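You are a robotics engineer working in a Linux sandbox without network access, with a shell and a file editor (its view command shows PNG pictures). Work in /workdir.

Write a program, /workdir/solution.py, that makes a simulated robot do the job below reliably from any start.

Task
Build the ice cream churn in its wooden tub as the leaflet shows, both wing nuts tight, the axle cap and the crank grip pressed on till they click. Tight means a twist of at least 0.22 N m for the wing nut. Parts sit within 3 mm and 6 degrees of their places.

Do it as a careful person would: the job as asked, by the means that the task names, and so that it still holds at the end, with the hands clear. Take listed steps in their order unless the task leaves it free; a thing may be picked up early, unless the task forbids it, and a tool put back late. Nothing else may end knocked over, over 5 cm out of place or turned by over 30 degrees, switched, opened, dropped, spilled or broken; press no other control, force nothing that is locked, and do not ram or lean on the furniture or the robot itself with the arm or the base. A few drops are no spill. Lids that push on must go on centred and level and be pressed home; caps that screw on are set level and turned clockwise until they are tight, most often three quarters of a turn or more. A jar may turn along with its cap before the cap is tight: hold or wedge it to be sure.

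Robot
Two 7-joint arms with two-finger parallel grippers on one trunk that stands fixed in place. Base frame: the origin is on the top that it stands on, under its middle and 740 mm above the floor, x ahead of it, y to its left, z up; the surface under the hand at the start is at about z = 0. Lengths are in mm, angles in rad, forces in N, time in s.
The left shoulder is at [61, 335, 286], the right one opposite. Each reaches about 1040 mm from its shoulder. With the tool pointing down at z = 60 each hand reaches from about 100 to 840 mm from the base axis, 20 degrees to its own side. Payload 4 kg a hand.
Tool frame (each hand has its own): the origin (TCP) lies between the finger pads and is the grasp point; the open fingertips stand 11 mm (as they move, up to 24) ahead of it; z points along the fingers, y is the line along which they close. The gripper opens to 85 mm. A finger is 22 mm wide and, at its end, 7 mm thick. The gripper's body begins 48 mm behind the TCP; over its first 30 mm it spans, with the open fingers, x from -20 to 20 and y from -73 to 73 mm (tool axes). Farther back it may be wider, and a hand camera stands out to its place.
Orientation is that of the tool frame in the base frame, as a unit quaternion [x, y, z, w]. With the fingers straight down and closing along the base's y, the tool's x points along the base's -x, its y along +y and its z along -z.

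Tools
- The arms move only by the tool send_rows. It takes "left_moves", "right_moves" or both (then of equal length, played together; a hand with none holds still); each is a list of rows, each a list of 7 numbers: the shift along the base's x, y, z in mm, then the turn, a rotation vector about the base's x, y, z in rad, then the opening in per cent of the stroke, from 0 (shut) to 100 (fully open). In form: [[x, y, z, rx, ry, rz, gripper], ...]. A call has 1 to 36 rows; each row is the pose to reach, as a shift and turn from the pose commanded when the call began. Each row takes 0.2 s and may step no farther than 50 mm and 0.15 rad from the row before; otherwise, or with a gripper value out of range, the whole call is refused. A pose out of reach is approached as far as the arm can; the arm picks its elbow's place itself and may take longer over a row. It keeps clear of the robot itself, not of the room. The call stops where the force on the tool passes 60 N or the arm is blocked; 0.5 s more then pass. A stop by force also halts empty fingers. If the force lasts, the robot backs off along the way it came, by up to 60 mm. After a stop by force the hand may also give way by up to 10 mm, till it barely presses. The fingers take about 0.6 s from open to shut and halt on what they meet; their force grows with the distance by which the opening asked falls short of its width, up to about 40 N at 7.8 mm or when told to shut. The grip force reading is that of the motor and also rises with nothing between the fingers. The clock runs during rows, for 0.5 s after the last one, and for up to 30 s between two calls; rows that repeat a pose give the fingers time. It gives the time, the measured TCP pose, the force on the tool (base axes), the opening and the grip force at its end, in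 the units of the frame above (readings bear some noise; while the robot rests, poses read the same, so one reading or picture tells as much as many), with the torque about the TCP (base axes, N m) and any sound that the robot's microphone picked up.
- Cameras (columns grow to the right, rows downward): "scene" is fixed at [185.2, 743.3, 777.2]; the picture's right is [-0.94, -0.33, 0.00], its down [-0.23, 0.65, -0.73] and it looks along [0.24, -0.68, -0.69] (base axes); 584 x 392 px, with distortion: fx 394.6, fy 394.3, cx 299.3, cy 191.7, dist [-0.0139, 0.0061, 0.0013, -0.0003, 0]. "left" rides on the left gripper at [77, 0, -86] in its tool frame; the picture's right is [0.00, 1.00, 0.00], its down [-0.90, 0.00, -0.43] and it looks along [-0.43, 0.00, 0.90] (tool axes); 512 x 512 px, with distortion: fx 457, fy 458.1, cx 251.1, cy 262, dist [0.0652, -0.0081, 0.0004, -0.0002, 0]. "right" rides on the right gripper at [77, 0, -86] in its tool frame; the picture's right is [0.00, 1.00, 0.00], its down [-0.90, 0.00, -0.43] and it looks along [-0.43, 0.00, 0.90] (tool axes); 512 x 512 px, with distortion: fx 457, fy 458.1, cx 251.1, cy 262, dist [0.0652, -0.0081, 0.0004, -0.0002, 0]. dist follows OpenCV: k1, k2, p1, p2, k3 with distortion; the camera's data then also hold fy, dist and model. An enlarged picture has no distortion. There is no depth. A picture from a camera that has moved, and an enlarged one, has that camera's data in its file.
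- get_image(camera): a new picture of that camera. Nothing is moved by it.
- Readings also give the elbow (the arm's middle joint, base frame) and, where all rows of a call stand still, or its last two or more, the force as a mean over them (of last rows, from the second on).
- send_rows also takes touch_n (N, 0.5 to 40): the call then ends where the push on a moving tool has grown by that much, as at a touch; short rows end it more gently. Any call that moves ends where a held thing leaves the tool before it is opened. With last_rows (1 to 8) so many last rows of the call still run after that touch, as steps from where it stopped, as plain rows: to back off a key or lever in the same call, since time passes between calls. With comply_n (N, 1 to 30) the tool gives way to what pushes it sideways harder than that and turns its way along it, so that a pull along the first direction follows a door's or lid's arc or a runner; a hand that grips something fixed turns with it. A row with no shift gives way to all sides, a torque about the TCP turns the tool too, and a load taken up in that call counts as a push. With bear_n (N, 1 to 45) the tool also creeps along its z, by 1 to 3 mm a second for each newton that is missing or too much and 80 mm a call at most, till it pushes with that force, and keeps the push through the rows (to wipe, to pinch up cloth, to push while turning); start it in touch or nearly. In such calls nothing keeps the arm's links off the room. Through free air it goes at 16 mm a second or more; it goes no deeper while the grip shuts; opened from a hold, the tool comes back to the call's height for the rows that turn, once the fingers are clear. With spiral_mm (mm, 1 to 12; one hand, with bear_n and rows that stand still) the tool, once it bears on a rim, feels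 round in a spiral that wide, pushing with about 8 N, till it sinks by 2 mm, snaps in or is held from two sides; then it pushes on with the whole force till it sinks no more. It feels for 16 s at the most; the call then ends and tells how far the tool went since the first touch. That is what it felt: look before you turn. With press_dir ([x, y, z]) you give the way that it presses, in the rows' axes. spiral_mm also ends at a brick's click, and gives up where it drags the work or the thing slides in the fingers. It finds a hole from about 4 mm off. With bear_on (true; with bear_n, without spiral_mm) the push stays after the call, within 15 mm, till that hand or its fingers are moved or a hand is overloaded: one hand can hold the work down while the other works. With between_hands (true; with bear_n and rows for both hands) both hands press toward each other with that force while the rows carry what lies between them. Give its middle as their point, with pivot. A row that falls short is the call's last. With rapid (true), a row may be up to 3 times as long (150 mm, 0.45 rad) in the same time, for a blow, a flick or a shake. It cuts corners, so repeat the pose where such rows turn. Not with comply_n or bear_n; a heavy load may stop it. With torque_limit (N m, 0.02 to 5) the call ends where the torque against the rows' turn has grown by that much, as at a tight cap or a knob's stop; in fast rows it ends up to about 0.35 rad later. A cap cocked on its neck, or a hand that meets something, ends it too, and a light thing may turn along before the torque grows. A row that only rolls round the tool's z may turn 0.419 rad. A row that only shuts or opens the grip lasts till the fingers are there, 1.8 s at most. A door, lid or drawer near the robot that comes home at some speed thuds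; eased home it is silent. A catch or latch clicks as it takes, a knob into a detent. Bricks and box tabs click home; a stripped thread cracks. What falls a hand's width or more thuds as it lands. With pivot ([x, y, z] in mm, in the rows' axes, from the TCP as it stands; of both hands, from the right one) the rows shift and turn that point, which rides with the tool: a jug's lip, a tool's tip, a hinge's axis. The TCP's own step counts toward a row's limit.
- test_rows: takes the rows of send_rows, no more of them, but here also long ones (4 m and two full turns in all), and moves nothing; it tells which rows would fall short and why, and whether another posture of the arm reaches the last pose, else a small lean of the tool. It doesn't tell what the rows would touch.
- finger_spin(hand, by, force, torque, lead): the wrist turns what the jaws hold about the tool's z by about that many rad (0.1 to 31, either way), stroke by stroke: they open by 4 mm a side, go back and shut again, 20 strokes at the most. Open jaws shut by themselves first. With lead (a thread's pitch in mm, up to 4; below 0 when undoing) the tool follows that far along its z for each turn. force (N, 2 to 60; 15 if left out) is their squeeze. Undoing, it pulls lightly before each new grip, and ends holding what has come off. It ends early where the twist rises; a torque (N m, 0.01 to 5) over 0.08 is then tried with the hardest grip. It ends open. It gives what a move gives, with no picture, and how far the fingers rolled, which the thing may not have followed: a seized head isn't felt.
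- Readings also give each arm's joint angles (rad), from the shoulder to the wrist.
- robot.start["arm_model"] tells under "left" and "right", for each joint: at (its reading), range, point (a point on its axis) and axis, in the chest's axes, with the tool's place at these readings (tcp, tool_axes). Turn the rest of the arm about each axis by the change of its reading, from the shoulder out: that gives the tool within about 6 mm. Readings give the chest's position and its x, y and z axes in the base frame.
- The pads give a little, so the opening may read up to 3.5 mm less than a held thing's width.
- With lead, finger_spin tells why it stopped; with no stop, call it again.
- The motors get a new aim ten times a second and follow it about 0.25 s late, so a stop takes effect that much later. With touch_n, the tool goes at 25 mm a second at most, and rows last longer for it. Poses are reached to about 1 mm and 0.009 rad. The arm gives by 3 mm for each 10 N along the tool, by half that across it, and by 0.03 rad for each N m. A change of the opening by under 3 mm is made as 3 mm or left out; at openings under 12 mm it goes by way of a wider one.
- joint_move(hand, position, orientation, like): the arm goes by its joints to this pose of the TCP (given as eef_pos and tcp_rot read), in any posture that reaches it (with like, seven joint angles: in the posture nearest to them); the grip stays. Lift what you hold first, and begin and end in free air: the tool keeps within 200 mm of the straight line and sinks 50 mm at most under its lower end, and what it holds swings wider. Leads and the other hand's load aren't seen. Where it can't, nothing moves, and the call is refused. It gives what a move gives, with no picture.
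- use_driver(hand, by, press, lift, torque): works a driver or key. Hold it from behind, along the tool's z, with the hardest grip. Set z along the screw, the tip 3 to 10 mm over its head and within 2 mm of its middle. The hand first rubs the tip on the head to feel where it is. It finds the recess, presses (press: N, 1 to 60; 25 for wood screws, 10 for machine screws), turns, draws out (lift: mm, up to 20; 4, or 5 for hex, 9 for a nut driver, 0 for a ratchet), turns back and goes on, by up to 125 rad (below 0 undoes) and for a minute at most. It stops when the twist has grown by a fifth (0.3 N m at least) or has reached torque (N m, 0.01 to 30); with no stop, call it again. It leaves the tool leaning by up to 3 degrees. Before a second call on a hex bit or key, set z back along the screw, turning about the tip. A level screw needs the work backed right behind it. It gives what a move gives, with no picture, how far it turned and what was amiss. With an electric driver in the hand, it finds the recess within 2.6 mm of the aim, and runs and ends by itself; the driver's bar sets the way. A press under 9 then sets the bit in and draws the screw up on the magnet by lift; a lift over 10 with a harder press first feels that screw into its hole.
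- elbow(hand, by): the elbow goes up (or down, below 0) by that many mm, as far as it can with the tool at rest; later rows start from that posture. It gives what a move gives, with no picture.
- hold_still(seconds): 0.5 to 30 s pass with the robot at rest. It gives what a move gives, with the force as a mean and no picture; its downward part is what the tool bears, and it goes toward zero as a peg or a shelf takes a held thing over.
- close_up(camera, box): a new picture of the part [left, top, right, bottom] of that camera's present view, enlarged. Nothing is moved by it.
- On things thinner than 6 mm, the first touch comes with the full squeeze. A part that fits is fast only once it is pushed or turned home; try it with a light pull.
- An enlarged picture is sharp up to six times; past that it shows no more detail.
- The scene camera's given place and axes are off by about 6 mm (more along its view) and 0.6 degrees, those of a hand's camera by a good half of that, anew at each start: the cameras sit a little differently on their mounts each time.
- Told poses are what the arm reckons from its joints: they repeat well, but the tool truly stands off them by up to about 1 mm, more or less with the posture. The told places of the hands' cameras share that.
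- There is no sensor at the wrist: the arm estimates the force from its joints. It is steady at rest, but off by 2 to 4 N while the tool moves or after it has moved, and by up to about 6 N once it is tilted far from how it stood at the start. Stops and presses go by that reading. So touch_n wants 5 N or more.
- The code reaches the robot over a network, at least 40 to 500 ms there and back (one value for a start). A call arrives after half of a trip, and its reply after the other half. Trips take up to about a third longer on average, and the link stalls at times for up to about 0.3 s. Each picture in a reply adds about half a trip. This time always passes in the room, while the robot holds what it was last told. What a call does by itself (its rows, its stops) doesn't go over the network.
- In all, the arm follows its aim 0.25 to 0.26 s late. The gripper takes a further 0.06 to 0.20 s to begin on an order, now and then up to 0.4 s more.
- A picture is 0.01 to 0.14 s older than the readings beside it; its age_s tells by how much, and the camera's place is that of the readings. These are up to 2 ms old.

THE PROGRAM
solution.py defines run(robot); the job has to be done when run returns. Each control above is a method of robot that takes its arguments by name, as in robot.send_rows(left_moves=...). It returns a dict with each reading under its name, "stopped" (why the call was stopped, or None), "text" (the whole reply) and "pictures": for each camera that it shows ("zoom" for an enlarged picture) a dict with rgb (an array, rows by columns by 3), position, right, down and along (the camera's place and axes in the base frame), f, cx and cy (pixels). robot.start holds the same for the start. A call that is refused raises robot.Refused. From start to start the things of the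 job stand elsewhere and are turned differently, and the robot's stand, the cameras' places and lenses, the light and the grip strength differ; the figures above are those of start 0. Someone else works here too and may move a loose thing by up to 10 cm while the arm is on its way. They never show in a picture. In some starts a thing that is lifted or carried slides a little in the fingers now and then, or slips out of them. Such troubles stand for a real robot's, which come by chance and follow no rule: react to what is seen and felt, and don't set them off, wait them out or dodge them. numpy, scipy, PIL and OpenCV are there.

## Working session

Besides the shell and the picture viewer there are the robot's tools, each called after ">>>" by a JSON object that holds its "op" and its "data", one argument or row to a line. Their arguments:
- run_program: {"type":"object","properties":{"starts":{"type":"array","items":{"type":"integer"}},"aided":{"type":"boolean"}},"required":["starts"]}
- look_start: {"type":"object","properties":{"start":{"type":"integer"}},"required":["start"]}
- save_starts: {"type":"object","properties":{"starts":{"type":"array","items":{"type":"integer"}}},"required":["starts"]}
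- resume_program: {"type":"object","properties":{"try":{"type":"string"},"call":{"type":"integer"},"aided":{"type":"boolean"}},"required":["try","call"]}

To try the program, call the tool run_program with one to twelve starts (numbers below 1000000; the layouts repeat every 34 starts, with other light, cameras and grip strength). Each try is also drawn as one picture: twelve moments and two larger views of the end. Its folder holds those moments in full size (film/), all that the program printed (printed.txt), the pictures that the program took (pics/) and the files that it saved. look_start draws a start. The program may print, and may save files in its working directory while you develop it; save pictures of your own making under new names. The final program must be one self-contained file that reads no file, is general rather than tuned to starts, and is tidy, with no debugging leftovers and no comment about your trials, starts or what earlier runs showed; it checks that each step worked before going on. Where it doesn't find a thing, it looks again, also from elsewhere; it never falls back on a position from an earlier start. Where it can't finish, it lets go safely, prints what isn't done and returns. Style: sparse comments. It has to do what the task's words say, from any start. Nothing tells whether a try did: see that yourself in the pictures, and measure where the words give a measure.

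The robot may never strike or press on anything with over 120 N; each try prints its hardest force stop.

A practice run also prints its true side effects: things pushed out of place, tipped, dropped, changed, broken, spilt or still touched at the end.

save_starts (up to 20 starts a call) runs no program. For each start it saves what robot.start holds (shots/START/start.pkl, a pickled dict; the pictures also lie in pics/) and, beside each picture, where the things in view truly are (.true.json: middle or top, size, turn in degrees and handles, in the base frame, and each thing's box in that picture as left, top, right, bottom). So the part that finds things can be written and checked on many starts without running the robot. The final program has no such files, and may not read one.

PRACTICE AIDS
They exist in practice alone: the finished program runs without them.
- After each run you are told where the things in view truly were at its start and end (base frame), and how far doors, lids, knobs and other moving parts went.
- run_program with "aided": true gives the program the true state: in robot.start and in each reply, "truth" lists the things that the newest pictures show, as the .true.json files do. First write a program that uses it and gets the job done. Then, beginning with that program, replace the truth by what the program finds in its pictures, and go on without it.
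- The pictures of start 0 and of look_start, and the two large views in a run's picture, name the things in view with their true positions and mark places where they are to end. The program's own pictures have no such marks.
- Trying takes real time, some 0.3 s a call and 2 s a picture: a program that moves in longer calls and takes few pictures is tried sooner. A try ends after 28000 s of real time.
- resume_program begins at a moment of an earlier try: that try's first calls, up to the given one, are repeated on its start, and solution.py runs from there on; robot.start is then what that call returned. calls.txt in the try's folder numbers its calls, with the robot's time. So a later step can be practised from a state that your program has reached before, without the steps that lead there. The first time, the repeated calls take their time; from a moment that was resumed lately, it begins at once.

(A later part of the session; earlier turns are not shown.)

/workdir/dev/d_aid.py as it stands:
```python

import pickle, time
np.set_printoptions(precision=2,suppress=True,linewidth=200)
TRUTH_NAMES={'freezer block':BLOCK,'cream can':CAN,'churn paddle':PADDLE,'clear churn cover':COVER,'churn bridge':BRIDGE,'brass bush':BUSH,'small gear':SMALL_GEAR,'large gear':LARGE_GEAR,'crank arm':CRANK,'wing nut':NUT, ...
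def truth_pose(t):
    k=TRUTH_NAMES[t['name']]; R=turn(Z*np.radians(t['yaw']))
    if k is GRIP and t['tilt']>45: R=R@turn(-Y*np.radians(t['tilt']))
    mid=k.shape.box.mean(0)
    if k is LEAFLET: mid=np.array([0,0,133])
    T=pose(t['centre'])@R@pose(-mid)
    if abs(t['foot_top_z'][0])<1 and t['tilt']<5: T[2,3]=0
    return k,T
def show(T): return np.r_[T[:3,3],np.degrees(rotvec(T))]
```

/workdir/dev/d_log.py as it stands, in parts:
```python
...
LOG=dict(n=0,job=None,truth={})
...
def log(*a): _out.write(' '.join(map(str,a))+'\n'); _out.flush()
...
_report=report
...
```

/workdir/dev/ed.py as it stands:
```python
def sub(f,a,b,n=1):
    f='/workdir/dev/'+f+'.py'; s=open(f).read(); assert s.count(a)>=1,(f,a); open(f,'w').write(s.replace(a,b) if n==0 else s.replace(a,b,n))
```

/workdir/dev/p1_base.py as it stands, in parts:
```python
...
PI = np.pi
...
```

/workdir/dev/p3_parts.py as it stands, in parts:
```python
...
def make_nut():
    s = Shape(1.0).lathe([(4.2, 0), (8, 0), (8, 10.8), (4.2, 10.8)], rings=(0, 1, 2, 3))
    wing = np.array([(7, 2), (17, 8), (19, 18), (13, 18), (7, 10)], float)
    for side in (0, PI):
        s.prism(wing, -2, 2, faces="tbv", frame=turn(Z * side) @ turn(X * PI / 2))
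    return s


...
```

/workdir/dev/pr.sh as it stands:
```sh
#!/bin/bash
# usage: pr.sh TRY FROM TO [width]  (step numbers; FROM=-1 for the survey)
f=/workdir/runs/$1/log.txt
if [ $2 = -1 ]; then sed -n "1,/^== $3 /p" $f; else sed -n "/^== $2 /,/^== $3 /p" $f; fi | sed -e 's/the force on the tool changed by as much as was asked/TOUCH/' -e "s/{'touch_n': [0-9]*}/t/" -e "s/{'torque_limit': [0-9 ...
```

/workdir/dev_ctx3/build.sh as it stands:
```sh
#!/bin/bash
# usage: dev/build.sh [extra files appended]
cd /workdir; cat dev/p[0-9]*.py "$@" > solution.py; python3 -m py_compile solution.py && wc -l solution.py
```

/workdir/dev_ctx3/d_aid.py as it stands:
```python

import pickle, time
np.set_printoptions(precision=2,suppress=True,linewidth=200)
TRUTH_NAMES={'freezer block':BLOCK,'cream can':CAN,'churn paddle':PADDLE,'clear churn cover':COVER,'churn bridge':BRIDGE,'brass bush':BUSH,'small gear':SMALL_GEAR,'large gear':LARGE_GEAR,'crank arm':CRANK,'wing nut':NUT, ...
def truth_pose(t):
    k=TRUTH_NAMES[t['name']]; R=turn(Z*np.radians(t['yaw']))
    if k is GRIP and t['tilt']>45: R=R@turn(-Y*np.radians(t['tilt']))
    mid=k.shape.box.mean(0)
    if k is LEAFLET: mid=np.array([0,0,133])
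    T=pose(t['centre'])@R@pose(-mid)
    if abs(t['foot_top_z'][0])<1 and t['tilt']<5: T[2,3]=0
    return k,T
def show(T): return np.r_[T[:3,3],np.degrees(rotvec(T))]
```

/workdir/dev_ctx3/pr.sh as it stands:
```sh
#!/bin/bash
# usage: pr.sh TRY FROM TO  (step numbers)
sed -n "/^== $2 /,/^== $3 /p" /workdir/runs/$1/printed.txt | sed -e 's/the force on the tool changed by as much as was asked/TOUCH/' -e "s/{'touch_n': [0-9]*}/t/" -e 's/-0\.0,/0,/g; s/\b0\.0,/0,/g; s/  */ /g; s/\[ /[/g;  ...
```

```bash
cd /workdir/dev && python3 - <<'EOF'
from ed import sub
sub('p3_parts','make_nut(), PI, 0.37,','make_nut(), PI, 0.5,')
sub('p8_scout','if f[0] > 0.45 * kind.clarity','if f[0] > 0.35 * kind.clarity')
sub('p8_scout','''            if score > 0.7 * kind.clarity:
                part.T = T''','''            if score > 0.8 * kind.clarity:
                part.T = T''')
sub('d_log','''_report(f'[{LOG["job"].rig.now["time"]:.0f}s] {t}');''','''LOG['t']=LOG.get('t',0)+1
    if LOG['t']>12: log('!! too many'); raise SystemExit
    _report(f'[{LOG["job"].rig.now["time"]:.0f}s] {t}');''')
EOF
cd ..; dev/build.sh dev/d_aid.py dev/d_log.py
```

```text
1951 solution.py
```

>>> {"op": "run_program", "data": {
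  "starts": [0,6,12,19],
  "aided": true
}}

```text
start 0: the program ran to its end; ended at 690 s after 440 calls; force stops 0; side effects: none; picture: runs/021_start0/film.png
truly, at the start (base frame, mm): freezer block middle [344.0, 179.0, 66.0], turned -44.0 degrees; freezer block middle [521.0, 70.0, 66.0], turned 139.0 degrees; cream can middle [574.0, 232.0, 64.0], turned 108.0 degrees; churn paddle middle [353.0, -324.0, 86.0], turned 41.0 degrees; clear churn cover middle [497.0, 381.0, 11.0], turned -126.0 degrees; churn bridge middle [397.0, -189.0, 26.0], turned -164.0 degrees; brass bush middle [310.0, 238.0, 9.0], turned 68.0 degrees; small gear middle [160.0, 89.0, 5.0], turned -150.0 degrees; large gear middle [124.0, -125.0, 11.0], turned 83.0 degrees; crank arm middle [670.0, -255.0, 15.0], turned -89.0 degrees; wing nut middle [412.0, 230.0, 9.0], turned -136.0 degrees; wing nut middle [551.0, -16.0, 9.0], turned 139.0 degrees; axle cap middle [165.0, -213.0, 8.0], turned -150.0 degrees; wooden crank grip middle [259.0, -310.0, 12.0], turned -33.0 degrees; churn tub middle [345.0, 0.0, 90.0], turned -90.0 degrees; leaflet middle [749.0, 36.0, 133.0], turned -90.0 degrees
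truly, at the end (base frame, mm): freezer block middle [412.0, -1.0, 78.0], turned -90.0 degrees; freezer block middle [280.0, -2.0, 78.0], turned 90.0 degrees; cream can middle [345.0, -1.0, 76.0], turned 104.0 degrees; churn paddle middle [346.0, -1.0, 102.0], turned 90.0 degrees; clear churn cover middle [345.0, -2.0, 145.0], turned -172.0 degrees; churn bridge middle [345.0, 1.0, 186.0], turned -90.0 degrees; brass bush middle [310.0, 238.0, 9.0], turned 68.0 degrees; small gear middle [160.0, 89.0, 5.0], turned -150.0 degrees; large gear middle [124.0, -125.0, 11.0], turned 83.0 degrees; crank arm middle [670.0, -255.0, 15.0], turned -89.0 degrees; wing nut middle [346.0, -112.0, 186.0], turned 52.0 degrees; wing nut middle [551.0, -16.0, 9.0], turned 139.0 degrees; axle cap middle [165.0, -213.0, 8.0], turned -150.0 degrees; wooden crank grip middle [255.0, -316.0, 12.0], turned -111.0 degrees
Trouble: [390s] the wing nut is not on its stud.
Trouble: [563s] not found: wing nut.
Trouble: [642s] the wing nut can't be taken from where it is.
Trouble: [652s] the wing nut can't be taken from where it is.
Trouble: [658s] the wing nut can't be taken from where it is.
Trouble: [663s] the wing nut can't be taken from where it is.
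Trouble: [668s] the wing nut can't be taken from where it is.
Trouble: [674s] the wing nut can't be taken from where it is.
Trouble: [678s] the wing nut can't be taken from where it is.
Trouble: [682s] the wing nut can't be taken from where it is.
Trouble: [682s] the wing nut could not be built in.
gave up at 6

start 6: the program ran to its end; ended at 1390 s after 731 calls; force stops 0; side effects: none; picture: runs/021_start6/film.png
truly, at the start (base frame, mm): freezer block middle [105.0, 149.0, 66.0], turned -179.0 degrees; freezer block middle [161.0, 219.0, 66.0], turned 80.0 degrees; cream can middle [214.0, -44.0, 64.0], turned -56.0 degrees; churn paddle middle [511.0, -97.0, 86.0], turned 5.0 degrees; clear churn cover middle [81.0, -120.0, 11.0], turned -54.0 degrees; churn bridge middle [672.0, -337.0, 26.0], turned -68.0 degrees; brass bush middle [319.0, 107.0, 9.0], turned -148.0 degrees; small gear middle [194.0, -266.0, 5.0], turned 165.0 degrees; large gear middle [574.0, -475.0, 11.0], turned -14.0 degrees; crank arm middle [328.0, -477.0, 15.0], turned -140.0 degrees; wing nut middle [157.0, 93.0, 9.0], turned 102.0 degrees; axle cap middle [315.0, -585.0, 8.0], turned 90.0 degrees; wooden crank grip middle [491.0, -400.0, 12.0], turned -31.0 degrees; leaflet middle [548.0, 123.0, 133.0], turned -43.0 degrees; churn tub middle [350.0, -216.0, 90.0], turned -45.0 degrees
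truly, at the end (base frame, mm): freezer block middle [396.0, -168.0, 78.0], turned 136.0 degrees; freezer block middle [304.0, -261.0, 78.0], turned -45.0 degrees; cream can middle [350.0, -215.0, 76.0], turned -130.0 degrees; churn paddle middle [351.0, -215.0, 102.0], turned -45.0 degrees; clear churn cover middle [352.0, -214.0, 145.0], turned -7.0 degrees; churn bridge middle [351.0, -214.0, 185.0], turned -45.0 degrees; brass bush middle [351.0, -215.0, 169.0], turned -177.0 degrees; small gear middle [351.0, -215.0, 183.0], turned -135.0 degrees; large gear middle [386.0, -249.0, 189.0], turned 46.0 degrees; crank arm middle [405.0, -270.0, 206.0], turned -44.0 degrees; wing nut middle [430.0, -294.0, 179.0], turned 85.0 degrees; wing nut middle [271.0, -136.0, 179.0], turned 123.0 degrees; axle cap middle [386.0, -252.0, 214.0], turned 149.0 degrees; wooden crank grip middle [430.0, -297.0, 214.0], turned -82.0 degrees
Trouble: [208s] the freezer block left the fingers.
Trouble: [1063s] the large gear left the fingers.
Trouble: [1090s] the large gear left the fingers.
done

start 12: the program ran to its end; ended at 372 s after 216 calls; force stops 0; side effects: none; picture: runs/021_start12/film.png
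truly, at the start (base frame, mm): freezer block middle [182.0, 298.0, 66.0], turned -102.0 degrees; freezer block middle [447.0, 187.0, 66.0], turned 108.0 degrees; cream can middle [27.0, 161.0, 64.0], turned -3.0 degrees; churn paddle middle [361.0, -289.0, 86.0], turned -88.0 degrees; clear churn cover middle [285.0, 524.0, 11.0], turned 71.0 degrees; churn bridge middle [260.0, -185.0, 26.0], turned -3.0 degrees; brass bush middle [349.0, 306.0, 9.0], turned 123.0 degrees; small gear middle [481.0, 442.0, 5.0], turned 74.0 degrees; large gear middle [170.0, -337.0, 11.0], turned 12.0 degrees; crank arm middle [463.0, 65.0, 15.0], turned -69.0 degrees; wing nut middle [381.0, 215.0, 9.0], turned 162.0 degrees; wing nut middle [93.0, -38.0, 9.0], turned 56.0 degrees; axle cap middle [435.0, -16.0, 8.0], turned 159.0 degrees; wooden crank grip middle [125.0, -104.0, 12.0], turned 1.0 degrees; leaflet middle [628.0, 76.0, 133.0], turned -90.0 degrees; churn tub middle [245.0, 100.0, 90.0], turned -90.0 degrees
truly, at the end (base frame, mm): freezer block middle [311.0, 100.0, 78.0], turned -90.0 degrees; freezer block middle [180.0, 101.0, 78.0], turned 90.0 degrees; cream can middle [245.0, 100.0, 76.0], turned -43.0 degrees; churn paddle middle [361.0, -289.0, 86.0], turned -88.0 degrees; clear churn cover middle [285.0, 524.0, 11.0], turned 71.0 degrees; churn bridge middle [260.0, -185.0, 26.0], turned -3.0 degrees; brass bush middle [349.0, 306.0, 9.0], turned 123.0 degrees; small gear middle [481.0, 442.0, 5.0], turned 74.0 degrees; large gear middle [170.0, -337.0, 11.0], turned 12.0 degrees; crank arm middle [463.0, 65.0, 15.0], turned -69.0 degrees; wing nut middle [381.0, 215.0, 9.0], turned 162.0 degrees; wing nut middle [93.0, -38.0, 9.0], turned 56.0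 degrees; axle cap middle [435.0, -16.0, 8.0], turned 159.0 degrees; wooden crank grip middle [125.0, -104.0, 12.0], turned 1.0 degrees
Trouble: [190s] the cream can does not go home.
Trouble: [234s] the paddle is not where it was.
Trouble: [275s] the paddle is not where it was.
Trouble: [287s] the paddle can't be taken from where it is.
Trouble: [306s] the paddle can't be taken from where it is.
Trouble: [314s] the paddle can't be taken from where it is.
Trouble: [323s] the paddle can't be taken from where it is.
Trouble: [331s] the paddle can't be taken from where it is.
Trouble: [340s] the paddle can't be taken from where it is.
Trouble: [348s] the paddle can't be taken from where it is.
Trouble: [357s] the paddle can't be taken from where it is.
Trouble: [357s] the paddle could not be built in.
gave up at 3

start 19: the program ran to its end; ended at 1010 s after 568 calls; force stops 0; side effects: ic wheel is still touched; picture: runs/021_start19/film.png
truly, at the start (base frame, mm): freezer block middle [453.0, 121.0, 66.0], turned -14.0 degrees; freezer block middle [234.0, 163.0, 66.0], turned -1.0 degrees; cream can middle [420.0, -185.0, 64.0], turned 106.0 degrees; churn paddle middle [659.0, -189.0, 86.0], turned -171.0 degrees; clear churn cover middle [350.0, 9.0, 11.0], turned -9.0 degrees; churn bridge middle [843.0, 150.0, 26.0], turned -174.0 degrees; brass bush middle [378.0, 123.0, 9.0], turned 144.0 degrees; small gear middle [202.0, -37.0, 5.0], turned -151.0 degrees; large gear middle [732.0, 15.0, 11.0], turned -2.0 degrees; crank arm middle [582.0, 193.0, 15.0], turned 71.0 degrees; wing nut middle [424.0, 202.0, 9.0], turned 121.0 degrees; wing nut middle [876.0, -121.0, 9.0], turned -64.0 degrees; axle cap middle [677.0, 222.0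, 8.0], turned 58.0 degrees; wooden crank grip middle [836.0, -20.0, 12.0], turned 36.0 degrees; leaflet middle [550.0, 399.0, 133.0], turned 0.0 degrees; churn tub middle [550.0, -5.0, 90.0], turned 0.0 degrees
truly, at the end (base frame, mm): freezer block middle [550.0, 60.0, 78.0], turned 0.0 degrees; freezer block middle [550.0, -70.0, 78.0], turned 0.0 degrees; cream can middle [550.0, -5.0, 76.0], turned 75.0 degrees; churn paddle middle [550.0, -4.0, 102.0], turned -180.0 degrees; clear churn cover middle [550.0, -4.0, 145.0], turned -7.0 degrees; churn bridge middle [549.0, -4.0, 185.0], turned 0.0 degrees; brass bush middle [549.0, -4.0, 169.0], turned 144.0 degrees; small gear middle [550.0, -4.0, 183.0], turned -180.0 degrees; large gear middle [732.0, 16.0, 71.0], turned -2.0 degrees; crank arm middle [582.0, 193.0, 15.0], turned 71.0 degrees; wing nut middle [662.0, -5.0, 179.0], turned 101.0 degrees; wing nut middle [438.0, -5.0, 179.0], turned -116.0 degrees; axle cap middle [677.0, 222.0, 8.0], turned 58.0 degrees; wooden crank grip middle [841.0, -26.0, 12.0], turned -42.0 degrees; churn tub middle [550.0, -5.0, 90.0], turned 0.0 degrees; leaflet middle [550.0, 399.0, 133.0], turned 0.0 degrees
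Trouble: [279s] the cover left the fingers.
Trouble: [386s] the bridge left the fingers.
Trouble: [993s] there is no clear way.
Trouble: [995s] there is no clear way.
Trouble: [996s] there is no clear way.
Trouble: [998s] there is no clear way.
Trouble: [1000s] there is no clear way.
Trouble: [1002s] there is no clear way.
Trouble: [1004s] there is no clear way.
Trouble: [1005s] there is no clear way.
Trouble: [1007s] there is no clear way.
Trouble: [1009s] there is no clear way.
```

```bash
cd /workdir; bash dev/pr.sh 021_start6 12 14 175 | grep -v swing_to | tail -75
```

```text
1210 #634 enter r [0,0.1,-17.7,-0.0] t part=[386.1 -246.9 215.3] F=[0.1,-1.3,1.9] w=21.6 
1212 #635 enter r [-0.2,0.3,-8.8,-0.0] t part=[386.6 -246.7 208.4] F=[1.0,-0.9,5.0] w=21.6 
1213 #636 settle r [0.3,0,-9.0,-0.0] t part=[386 -247 201.] F=[0.3,-1.6,3.9] w=21.6 TOUCH 
1215 #637 back_off r [0,0,0,0.0] tcp=[385.1 -247 230.5] F=[0.4,-1.4,2.7] w=29.5 
1216 #638 back_off r [0,0.1,23.9,0.0] tcp=[385.3 -247.1 254.5] F=[0.1,-2.7,-1.0] w=29.5 
 [206] measure axlecap d=[0 -0.3 0.9 0.3 0.5 0] sc=0.57>0.79/92 at [386.1 -247.3 201.9 -0.1 0.3 -15.3] true-est=[-0.1 -1.7 0.1] yaw=151.0 tilt=2
1220 #641 press r [0,0,0,0.0] tcp=[386 -247.2 252.3] F=[-0.8,-2.2,0.8] w=0.0 
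1222 #642 press r [0.1,0.1,-14.9,0.0] t tcp=[386.6 -247 242] F=[-2.0,-2.3,2.9] w=0.0 TOUCH 
1223 #643 press r [0,0,-2.0,0.0] tcp=[386.6 -246.8 241.8] F=[-1.0,-2.1,6.1] w=0.0 
1225 #644 press r [0,0,-2.0,0.0] tcp=[387 -246.6 241.6] F=[-2.9,-2.1,10.6] w=0.0 
1226 #645 press r [0,0,-2.0,0.0] tcp=[386.9 -246.5 241.5] F=[-1.0,-2.5,14.4] w=0.0 
1227 #646 press r [0,0,-2.0,0.0] tcp=[386.7 -246.8 240.7] F=[-2.6,-1.2,15.8] w=0.0 snap
1229 #647 press r [0,0,18.0,0.0] tcp=[386.3 -246.8 252.3] F=[-1.2,-2.4,0.2] w=0.0 
1231 #648 lift_clear r [0.1,0.1,30.2,0.0] t tcp=[386.1 -246.9 282.3] F=[0.7,-1.0,-1.8] w=0.0 
== 13 crank grip
 plan crank grip right cost=1.1 w=27 tilt=5/5 from [512 -409 10 49 -86 -95.] to [279 26 10 76 -45 -49.] cpu=87
 [207] locate_approach crankgrip d=[-3.1 -1.8 0 0 0 0.1] sc=0.17>0.85/144 at [508.5 -410.5 10.5 48.6 -86 -95.2] true-est=[-0.5 0.3 -0.5] yaw=-31.0 tilt=84
1245 #653 approach r [30.6,-22.1,-71.1,0.0] tcp=[487 -398.4 69.9] F=[-0.7,-3.8,0.8] w=43.2 
 [208] approach crankgrip d=[-0.1 0 -2.4 0 0 0.2] sc=0.36>0.70/156 at [508.4 -410.5 8.1 48.8 -85.9 -95] true-est=[-0.3 0.3 1.9] yaw=-31.0 tilt=84
1248 #655 approach r [-2.7,1.8,-41.9,-0.0] t tcp=[485.1 -396.1 28.4] F=[-0.8,0.1,1.3] w=43.2 
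1250 #656 pick r [0,0,0,0.0] tcp=[485.1 -396.2 28.7] F=[-0.8,0.2,1.3] w=26.9 
1252 #657 lift_clear r [0.1,-0.1,30.0,0.0] t part=[508.7 -410.1 41.3] F=[-1.4,-2.3,-1.3] w=26.9 
 [209] measure_hold crankgrip d=[0.3 0.4 2 0.1 -0.5 0.4] sc=0.19>0.62/155 at [508.6 -410.7 39 48.3 -85.7 -95.6] true-est=[0.4 0.4 1.8] yaw=-22.0 tilt=84
 [210] measure_hold crankgrip d=[0.2 0.2 0 0 0.2 -0.3] sc=0.61>0.66/154 at [279.1 25.2 39.8 75.8 -44.5 -49] true-est=[-0.8 0.5 2.3] yaw=40.0 tilt=85
1265 #663 put_down r [-0.1,0.3,-23.7,-0.0] t part=[278.8 24.9 16.6] F=[-1.1,-1.7,1.5] w=26.9 
1267 #664 put_down r [0.2,0.2,-8.2,0.0] t part=[279.1 26.2 8.9] F=[-1.6,-2.3,2.0] w=26.9 
1268 #665 back_off r [0,0,0,0.0] tcp=[254.5 12.9 28.7] F=[-3.2,-0.7,1.9] w=34.8 
1270 #666 back_off r [1.7,0.8,24.0,0.0] tcp=[255.9 13.2 53.2] F=[-0.1,-1.4,-1.1] w=34.8 
1272 #667 lift_clear r [-0.2,-0.3,30.3,0.0] t tcp=[256.5 13.7 82.8] F=[0.7,-1.2,-0.8] w=34.8 
 plan crank grip left cost=8.2 w=27 tilt=38/46 from [279 26 10 76 -45 -49.] to [262 16 0 0 0 -75.] cpu=88
1274 #668 approach l [0,0,0,0.0] tcp=[303.7 328.6 1048.1] F=[0.9,-1.3,-1.5] w=43.2 
 [211] locate_approach crankgrip d=[-1 1.6 0 0 0 -0.2] sc=0.23>0.74/140 at [278.1 27.3 10.5 75.4 -44.8 -49.5] true-est=[-0.6 1.3 -0.5] yaw=94.0 tilt=85
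1292 #675 approach l [49.4,29.6,-40.6,-0.0] tcp=[222.7 -2.7 60.4] F=[-0.3,-1.2,1.3] w=43.2 
 [212] approach crankgrip d=[0.1 0.3 -1 0 0 0.2] sc=0.65>0.78/132 at [278.2 27.6 9.5 75.5 -44.6 -49.3] true-est=[-0.8 1 0.5] yaw=94.0 tilt=85
1296 #677 approach l [23.0,12.6,-33.2,-0.0] t tcp=[245.7 9.7 27] F=[-1.1,-1.3,1.9] w=43.2 
1298 #678 pick l [0,0,0,0.0] tcp=[245.5 9.4 27.2] F=[-1.2,-1.3,1.8] w=26.4 
1300 #679 lift_clear l [-0.1,-0.1,30.0,0.0] t part=[277.6 27.9 40.3] F=[-1.2,-0.8,1.7] w=26.4 
 [213] measure_hold crankgrip d=[-0.1 -0.1 0.5 0 -0.1 -0.4] sc=0.72>0.83/111 at [277.7 28.3 39.8 75.4 -44.5 -49] true-est=[-0.3 0.4 0.2] yaw=95.0 tilt=84
 [214] measure_hold crankgrip d=[-0.2 0 0.5 0 -0.4 -0.1] sc=0.81>0.86/111 at [261.3 15.7 29.4 -0.1 0.2 -75.1] true-est=[0.7 0.3 1.6] yaw=27.0 tilt=1
1314 #686 put_down l [0.2,0.2,-23.5,0.0] t part=[261.5 16.3 5.7] F=[-0.6,0.7,1.4] w=26.4 
1316 #687 put_down l [0,-0.2,-7.9,-0.0] t part=[262.1 16.2 -0.8] F=[0.4,1.8,4.1] w=26.4 
1317 #688 back_off l [0,0,0,0.0] tcp=[275 19.7 37.1] F=[0.2,1.2,1.4] w=34.8 
1318 #689 back_off l [16.7,4.8,16.6,0.0] tcp=[292 24.3 54] F=[-0.7,0.2,0.7] w=34.8 
1321 #690 lift_clear l [0.3,0.1,30.0,0.0] t tcp=[291.6 24.1 84.5] F=[-0.7,-1.0,1.1] w=34.8 
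 plan crank grip right cost=2.3 w=27 tilt=0/0 from [262 16 0 0 0 -75.] to [429 -291 200 0 0 -180.] cpu=89
 [215] locate_approach crankgrip d=[1.3 0 0 0 0 0] sc=0.21>0.55/44 at [262.9 16 0 0 0 -75] true-est=[0.1 0 0] yaw=27.0 tilt=0
1337 #697 approach r [45.3,11.6,-68.2,-0.0] tcp=[262.8 15.5 85.2] F=[1.4,-1.2,0.4] w=42.7 
 [216] approach crankgrip d=[0.9 -0.1 -1.1 0 0 0.6] sc=0.22>0.65/115 at [263.8 15.9 -1.1 0 0 -74.4] true-est=[-0.8 0.1 1.1] yaw=27.0 tilt=0
1340 #699 approach r [0.8,0.2,-41.5,0.0] t tcp=[263.8 15.7 43.7] F=[-0.9,-1.9,1.4] w=42.7 
1341 #700 pick r [0,0,0,0.0] tcp=[264 16 45.] F=[0.1,-2.2,0.7] w=25.9 
1343 #701 lift_clear r [-0.1,-0.1,30.3,0.0] t part=[264.4 16 31.6] F=[0.3,-2.0,0.0] w=25.9 
 [217] measure_hold crankgrip d=[0.1 0.5 1.5 -0.1 -1 0] sc=0.29>0.70/131 at [264.2 15.4 30.1 -0.8 0.5 -74.4] true-est=[-1.5 0.5 -0.1] yaw=27.0 tilt=0
 [218] measure_hold crankgrip d=[0 0.1 0.2 0.1 -0.3 0] sc=0.75>0.74/131 at [429.3 -234.5 243.2 0.1 0.1 -179.8] true-est=[1.7 1.5 0.8] yaw=-79.0 tilt=1
 [219] aim bridge d=[-2.4 -1.9 0 0 0 0.3] sc=0.21>0.79/122 at [349.6 -214.7 160 0 0 -44.6] true-est=[1.4 0.7 -0.5] yaw=-45.0 tilt=0
 [220] pinpoint crank d=[1 -3.4 0 0 0 0] sc=0.09>0.48/16 at [384.6 -251.4 192 0 0 -44.2] true-est=[1 2.2 -1] yaw=-45.0 tilt=2
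1352 #707 aim r [-0.5,-60.0,1.0,0.0] part=[429.2 -294.7 244.3] F=[-1.6,0.5,0.4] w=25.9 
 [221] measure_hold crankgrip d=[0 0 0 0 -0.1 0] sc=0.75>0.75/131 at [429.2 -294.7 244.2 0.1 0.2 -179.7] true-est=[0.8 0.7 -0.2] yaw=-79.0 tilt=1
1354 #709 enter r [-0.2,0.1,-18.0,0.0] t part=[429.4 -294.8 225.3] F=[-1.2,-1.3,0.9] w=25.9 
1356 #710 enter r [-0.2,0.1,-8.1,0.0] t part=[429.3 -294.8 217.3] F=[-0.9,-2.3,3.2] w=25.9 
1358 #711 settle r [0.2,-0.2,-19.0,0.0] t part=[429.5 -294.7 199.4] F=[0.1,-1.7,3.6] w=25.9 
1359 #712 back_off r [0,0,0,0.0] tcp=[430 -294 243.7] F=[1.3,-2.5,1.7] w=33.6 
1361 #713 back_off r [0.1,0.5,23.8,0.0] tcp=[429.2 -294.2 268.5] F=[-0.5,-2.3,-0.5] w=33.6 
 [222] measure crankgrip d=[-0.6 0.4 0 1.4 1 0.3] sc=0.43>0.70/117 at [428.9 -294.2 199.5 -1.4 2.5 -179.5] true-est=[1.8 0.8 0.5] yaw=-77.0 tilt=2
1364 #716 press r [0,0,0,0.0] tcp=[428.8 -294 276.4] F=[1.3,-1.4,-0.3] w=0.0 
1367 #717 press r [0.1,0.1,-15.0,0.0] t tcp=[429.3 -293.6 263.9] F=[-2.6,-1.2,2.1] w=0.0 TOUCH 
1368 #718 press r [0,0,-2.0,0.0] tcp=[429.3 -293.4 263.4] F=[-2.0,-1.1,6.1] w=0.0 
1370 #719 press r [0,0,-2.0,0.0] tcp=[429.8 -293.3 263] F=[-1.5,-3.1,9.4] w=0.0 
1371 #720 press r [0,0,-2.0,0.0] tcp=[429.4 -293.7 260.2] F=[-1.1,-2.6,5.5] w=0.0 pop
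1372 #721 press r [0,0,-2.0,0.0] tcp=[429.1 -294.6 259.7] F=[-2.0,-2.9,7.7] w=0.0 
1373 #722 press r [0,0,-2.0,0.0] tcp=[429.9 -294.7 259.5] F=[-0.9,-4.1,12.1] w=0.0 
1374 #723 press r [0,0,-2.0,0.0] tcp=[429.8 -295.5 258.8] F=[-1.7,-5.3,14.7] w=0.0 
1376 #724 press r [0,0,-2.0,0.0] tcp=[430.3 -295.9 258.2] F=[-0.8,-8.0,16.9] w=0.0 snap
1377 #725 press r [0,0,24.0,0.0] tcp=[428.7 -293.5 273.6] F=[-1.4,-0.1,-0.1] w=0.0 
1380 #726 lift_clear r [-0.1,0,29.9,0.0] t tcp=[428.5 -293.7 303.4] F=[-0.4,-1.2,1.1] w=0.0 
== 14 done
```

View /workdir/runs/021_start6/film.png

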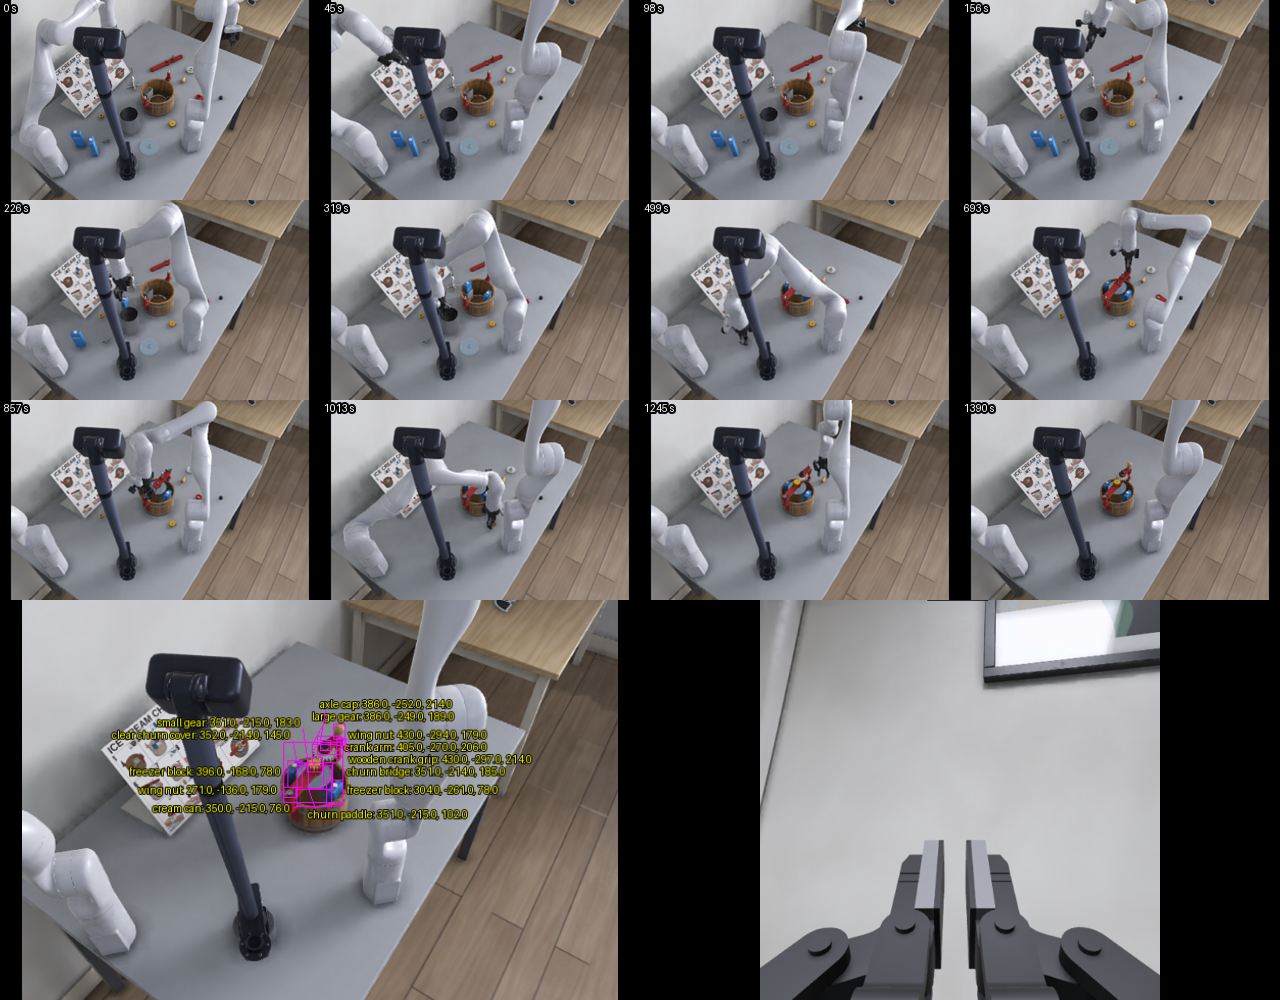

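```bash
cd /workdir && ls pics runs/00[1-6]*/ | head -60; ls runs/001*/pics | head -30
```

```text
pics:
lay0.png
lay1.png
lay2.png
leaf2.png
m.png
m0.png
m1.png

runs/003_start0/:
calls.txt
film
film.png
pics
printed.txt
solution.py

runs/004_start0/:
calls.txt
film
film.png
leaf0.png
leaf1.png
leaf2.png
pics
printed.txt
solution.py

runs/005_start0/:
calls.txt
film
film.png
log.pkl
pics
printed.txt
solution.py

runs/006_start0/:
calls.txt
film
film.png
log.pkl
pics
printed.txt
solution.pyls: cannot access 'runs/001*/pics': No such file or directory
```

View /workdir/pics/leaf2.png

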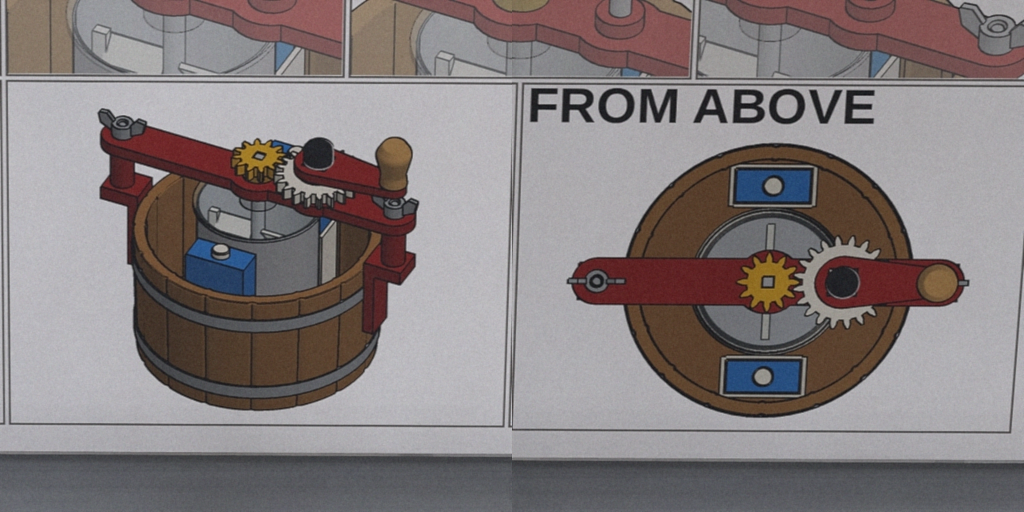

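View /workdir/runs/004_start0/leaf1.png

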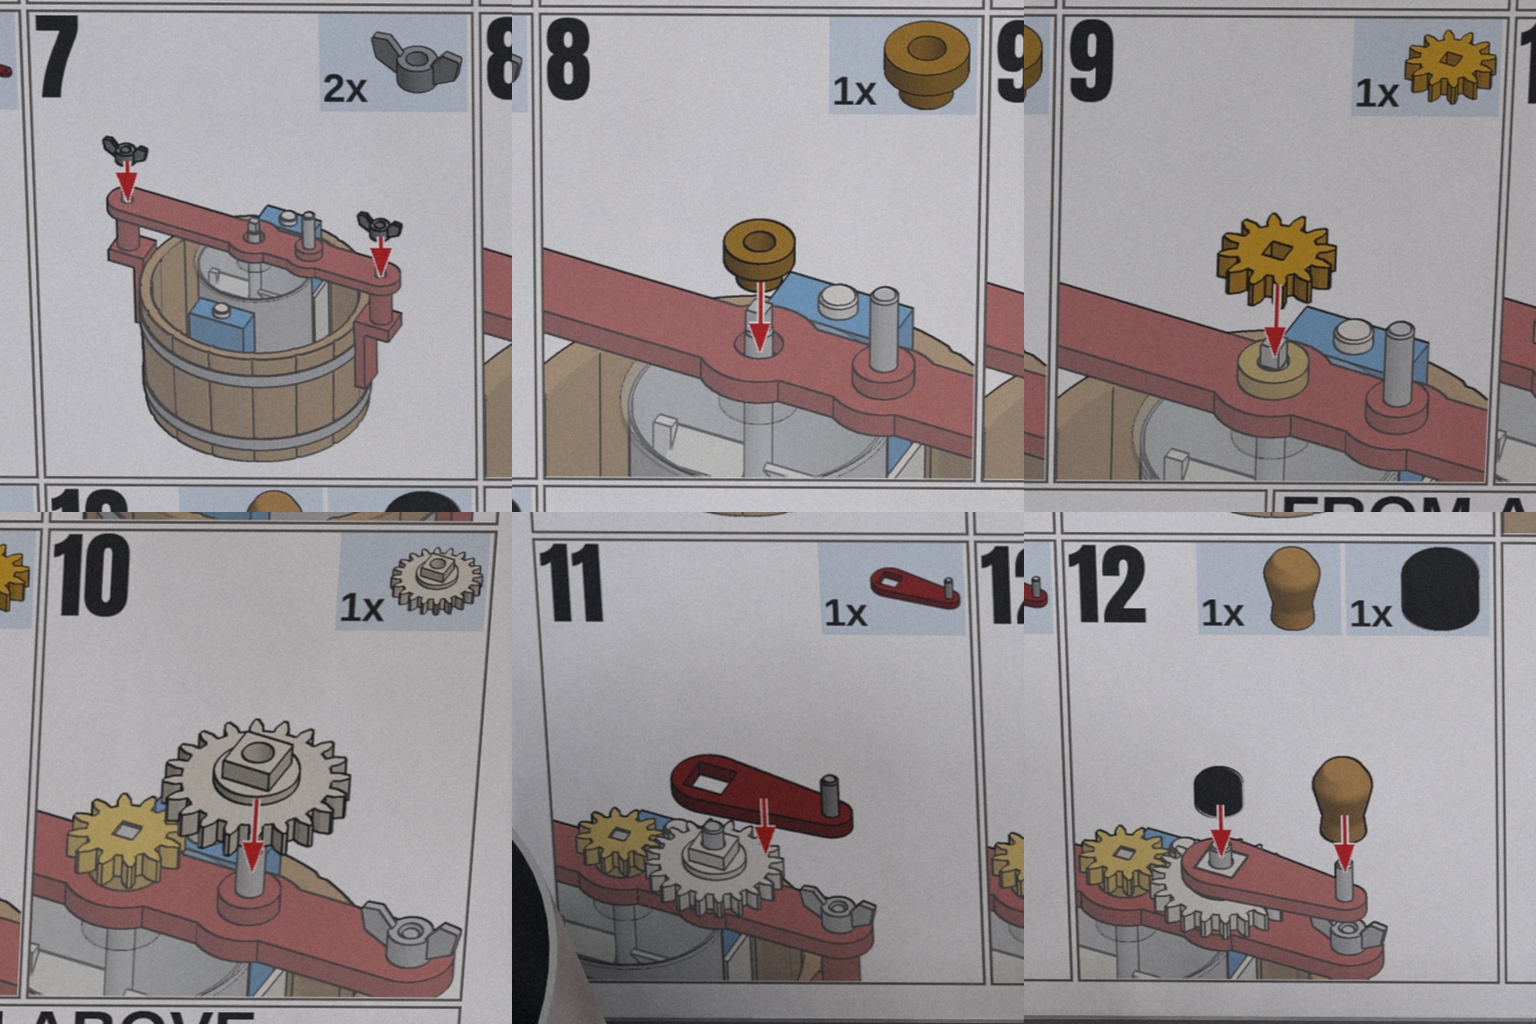

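```bash
cd /workdir && bash dev/pr.sh 021_start6 11 13 175 | grep -v swing_to | sed -n '9,34p'; echo ------; bash dev/pr.sh 021_start0 6 7 175 | grep -v -e swing_to -e cand | sed -n '8,36p'
```

```text
 [193] measure_hold crank d=[0.1 0.5 0.9 0 0.1 0.8] sc=0.52>0.86/232 at [350 -459.2 29.6 0.6 -0.3 -140.7] true-est=[-1 -0.8 0.6] yaw=-141.0 tilt=0
 [194] measure_hold crank d=[-0.1 0.2 0.3 0 0.1 0.1] sc=0.83>0.86/230 at [425.5 -285.8 233.3 0.2 0 -44.8] true-est=[1.3 -2.1 0.7] yaw=-45.0 tilt=0
 [195] aim bridge d=[-1.7 0.8 0 0 0 0.1] sc=0.51>0.70/76 at [350.4 -213 160 0 0 -44.5] true-est=[0.6 -1 -0.5] yaw=-45.0 tilt=0
 [196] pinpoint largegear d=[0.1 0.4 0 0 0 -0.1] sc=0.58>0.66/66 at [384.7 -246.3 178 0 0 -44.7] true-est=[1.3 -1.7 0] yaw=45.0 tilt=0
1168 #607 aim r [-41.1,39.1,-0.3,0.0] part=[384.4 -246.7 233] F=[0.7,-3.4,-0.9] w=36.0 
 [197] measure_hold crank d=[-0.1 0 0 0 0.1 0] sc=0.82>0.82/232 at [384.4 -246.7 232.9 0 0.5 -44.4] true-est=[1.2 -2.4 1.3] yaw=-44.0 tilt=0
1170 #609 enter r [-0.1,0,-18.0,-0.0] t part=[385 -246.9 214.7] F=[0.6,-2.8,4.3] w=36.0 
1172 #610 enter r [-0.3,0.1,-8.4,0.0] t part=[384.8 -246.6 206.6] F=[0.2,-2.7,0.0] w=36.0 
1175 #611 enter r [0.1,0.2,-11.1,0.0] t part=[384.4 -247 195.2] F=[-1.1,-2.0,0.2] w=36.0 
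1176 #612 settle r [-0.1,-0.2,-4.9,0.0] t part=[384.7 -246.6 191.1] F=[-2.0,-2.1,2.2] w=36.0 
1177 #613 back_off r [0,0,0,0.0] tcp=[383.9 -247 216.1] F=[-0.8,-1.9,0.4] w=44.4 
1179 #614 back_off r [-0.2,0.2,23.7,0.0] tcp=[383.3 -246.9 240.3] F=[-0.5,-1.7,0.3] w=44.4 
 [198] measure crank d=[0.5 -1.4 -0.1 0.6 0.3 0.3] sc=0.38>0.46/251 at [385.2 -248 191.1 0.1 0.4 -44.1] true-est=[0.3 -3.1 0.1] yaw=-46.0 tilt=9
1181 #616 lift_clear r [-0.1,-0.2,30.0,0.0] t tcp=[382.9 -246.5 271] F=[1.5,-2.9,-1.3] w=44.4 
== 12 axle cap
 plan axle cap right cost=3.8 w=22 tilt=0/0 from [317 -584 0 0 0 -75.] to [384 -247 200 0 0 -15.] cpu=83
1183 #617 approach r [0,0,0,0.0] tcp=[382.9 -246.6 270.5] F=[1.5,-2.9,-1.3] w=38.4 
 [199] locate_approach axlecap d=[-1.6 -1 0 0 0 0] sc=0.50>0.87/69 at [315.8 -585 0 0 0 -75] true-est=[-0.8 0 0] yaw=90.0 tilt=0
1193 #622 approach r [41.7,10.7,-68.0,0.0] tcp=[315.5 -585.2 70] F=[-1.6,-0.8,1.5] w=38.4 
 [200] approach axlecap d=[-0.1 -0.1 -1.1 0 0 0.3] sc=0.45>0.79/92 at [315.7 -585.1 -1.1 0 0 -74.7] true-est=[-0.7 0.1 1.1] yaw=90.0 tilt=0
1196 #624 approach r [0.1,-0.1,-41.8,0.0] t tcp=[315.6 -585.5 28.9] F=[-0.8,-2.6,2.4] w=38.4 
1198 #625 pick r [0,0,0,0.0] tcp=[315.5 -585.5 28.9] F=[-0.7,-2.6,2.6] w=21.6 
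1200 #626 lift_clear r [-0.1,-0.3,30.1,0.0] t part=[315.6 -585.4 29.9] F=[-1.5,-1.0,0.2] w=21.6 
 [201] measure_hold axlecap d=[0.2 0.6 0.7 -0.1 0.1 0.1] sc=0.38>0.72/74 at [316 -586 29.2 0 -0.4 -74.8] true-est=[-1 0 0.8] yaw=90.0 tilt=0
 [202] measure_hold axlecap d=[0.1 0.1 0.1 0 0.1 0] sc=0.67>0.72/73 at [370.8 -299.3 233.2 0 -0.3 -14.7] true-est=[-0.8 -1.7 0.8] yaw=150.0 tilt=0
 [203] aim bridge d=[1.3 0.2 0 0 0 -0.3] sc=0.60>0.84/99 at [351.7 -212.8 160 0 0 -44.9] true-est=[-0.7 -1.2 -0.5] yaw=-45.0 tilt=0
------
359 #214 pick l [0,0,0,0.0] tcp=[413.9 230.8 27.3] F=[3.0,-0.9,-1.6] w=14.8 
362 #215 lift_clear l [0.2,-0.1,30.1,0.0] t part=[413.7 231 31.3] F=[1.9,-0.4,-1.4] w=14.8 
 [88] measure_hold wingnut d=[0.2 -0.1 1.4 -0.1 -0.2 -1.9] sc=0.08>0.31/194 at [413.8 231.1 29.9 -0.2 0.4 46.4] true-est=[-1.9 -1.2 1.1] yaw=-132.0 tilt=0
 [89] measure_hold wingnut d=[0.1 -0.7 -0.3 0.1 -1.7 -3.7] sc=0.16>0.32/209 at [409.6 229.4 23.8 -0.2 2 48.2] true-est=[2.1 0.5 7.2] yaw=-132.0 tilt=0
 [90] measure_hold wingnut d=[-0.1 -0.7 -1.7 0.3 1.6 -4.3] sc=0.13>0.35/208 at [409.5 229.3 24.9 -0.6 5.7 48.8] true-est=[1.7 0.3 6.1] yaw=-132.0 tilt=0
 [91] measure_hold wingnut d=[0.4 -0.6 0.8 -0.5 -3.3 -2.4] sc=0.16>0.34/198 at [410.3 229.5 22.8 -0.2 -3.5 46.8] true-est=[2.2 0.7 8.2] yaw=-132.0 tilt=0
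 [92] measure_hold wingnut d=[0.2 -0.2 1.4 -0.5 3.5 -3.4] sc=0.10>0.38/189 at [413.6 230.9 29.9 -1.1 3.7 47.8] true-est=[-2 -1.3 1.1] yaw=-132.0 tilt=0
 [93] measure_hold wingnut d=[-0.1 -0.4 -0.6 0.1 -4.3 -2.6] sc=0.18>0.34/207 at [413.4 231.2 28 0.4 -2.4 47] true-est=[-1.1 -1 3] yaw=-132.0 tilt=0
 [94] measure_hold wingnut d=[0 0 0 0 0.1 -0.2] sc=0.39>0.40/188 at [297.1 -142.4 201.4 -0.1 -0.1 51.6] true-est=[-2.1 -1.6 1.6] yaw=-128.0 tilt=4
 [95] aim bridge d=[2.5 3 0 0 0 -0.3] sc=0.02>0.70/122 at [347.6 1.3 160 0 0 -90.7] true-est=[-2.6 -0.3 0.5] yaw=-90.0 tilt=0
 [96] pinpoint tub d=[1 0.2 0 0 0 0] sc=0.30>0.72/16 at [348.5 1.6 0 0 0 -90.6] true-est=[-3.5 -1.6 0] yaw=-90.0 tilt=0
373 #223 aim l [50.1,31.7,3.4,-0.0] part=[347 -110.7 205.1] F=[0.8,-1.7,-1.9] w=14.8 
 [97] measure_hold wingnut d=[0 0 0 -0.1 0 -0.1] sc=0.42>0.42/189 at [347.1 -110.7 205.2 -0.2 -0.1 51.7] true-est=[-2.1 -1.3 0.8] yaw=-128.0 tilt=4
375 #225 enter l [0,0,-18.2,-0.0] t part=[347.1 -110.2 187.3] F=[1.7,-1.1,-0.1] w=14.8 
376 #226 enter l [0,-0.2,-8.6,0.0] t part=[347.5 -110.5 179] F=[2.2,-1.1,0.2] w=14.8 
378 #227 start_thread l [0,0,-2.7,0.0] t part=[347.3 -110.7 176.8] F=[2.5,-0.1,1.3] w=14.8 M=-0.01 q=[0 -1.6] 
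382 #228 start_thread l [0,0,-0.6,-3.1] tq part=[343.3 -113.6 175.9] F=[-4.3,0.2,4.0] w=14.8 M=-0.07 q=[-0.8 1.3] 
384 #229 start_thread l [-1.1,-0.2,4.4,0.0] t part=[343.4 -113.5 176] F=[0.3,-3.9,-5.4] w=14.8 M=-0.12 q=[-0.8 1.3] 
385 #230 start_thread l [-0.5,-0.1,-1.3,0.0] part=[343.4 -113.5 176] F=[0.2,-3.6,-4.4] w=14.8 M=-0.13 q=[-0.8 1.3] 
387 #231 tighten l [0,0,0,0.0] tcp=[344.5 -112.1 204.2] F=[0.7,-1.1,0.4] w=48.0 M=-0.12 q=[-0.8 1.3] 
390 #232 tighten l [0,0,0,3.2] tcp=[345 -112.2 207.3] F=[1.3,-0.5,1.7] w=48.0 M=0.06 q=[1.5 -0.9] 
 [98] measure wingnut d=[-0.6 -0.4 0.1 0.2 0.1 2] sc=0.03>0.06/228 at [342.9 -113.8 176.1 -0.5 0.3 -126.9] true-est=[3 1.9 0.9] yaw=52.0 tilt=0
!! TROUBLE Lost the wing nut is not on its stud ['build','tighten']
392 #234 back_off l [0,0,0,0.0] tcp=[344.8 -112.4 207] F=[1.6,-0.3,1.6] w=56.0 
393 #235 back_off l [-1.0,-1.4,24.2,0.0] tcp=[343.7 -113.5 231.5] F=[1.5,2.3,0.2] w=56.0 
395 #236 lift_clear l [-0.2,0,30.4,0.0] t tcp=[344.2 -113.2 261.4] F=[2.0,0,-0.3] w=56.0 
 scan left [325 -84 268.] True 1
 [99] locate_confirm wingnut d=[-3.1 -0.7 0 0 0 -22.7] sc=0.15>0.18/197 at [153 -147.4 8 -87.9 -22.9 22.9] true-est=[197.4 27.6 178] yaw=52.0 tilt=0
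 [100] locate_confirm wingnut d=[-0.4 0.2 0 0 0 -0.7] sc=0.12>0.13/163 at [137.8 -151.6 0 0 0 20.8] true-est=[208.2 39.6 177] yaw=52.0 tilt=0
```

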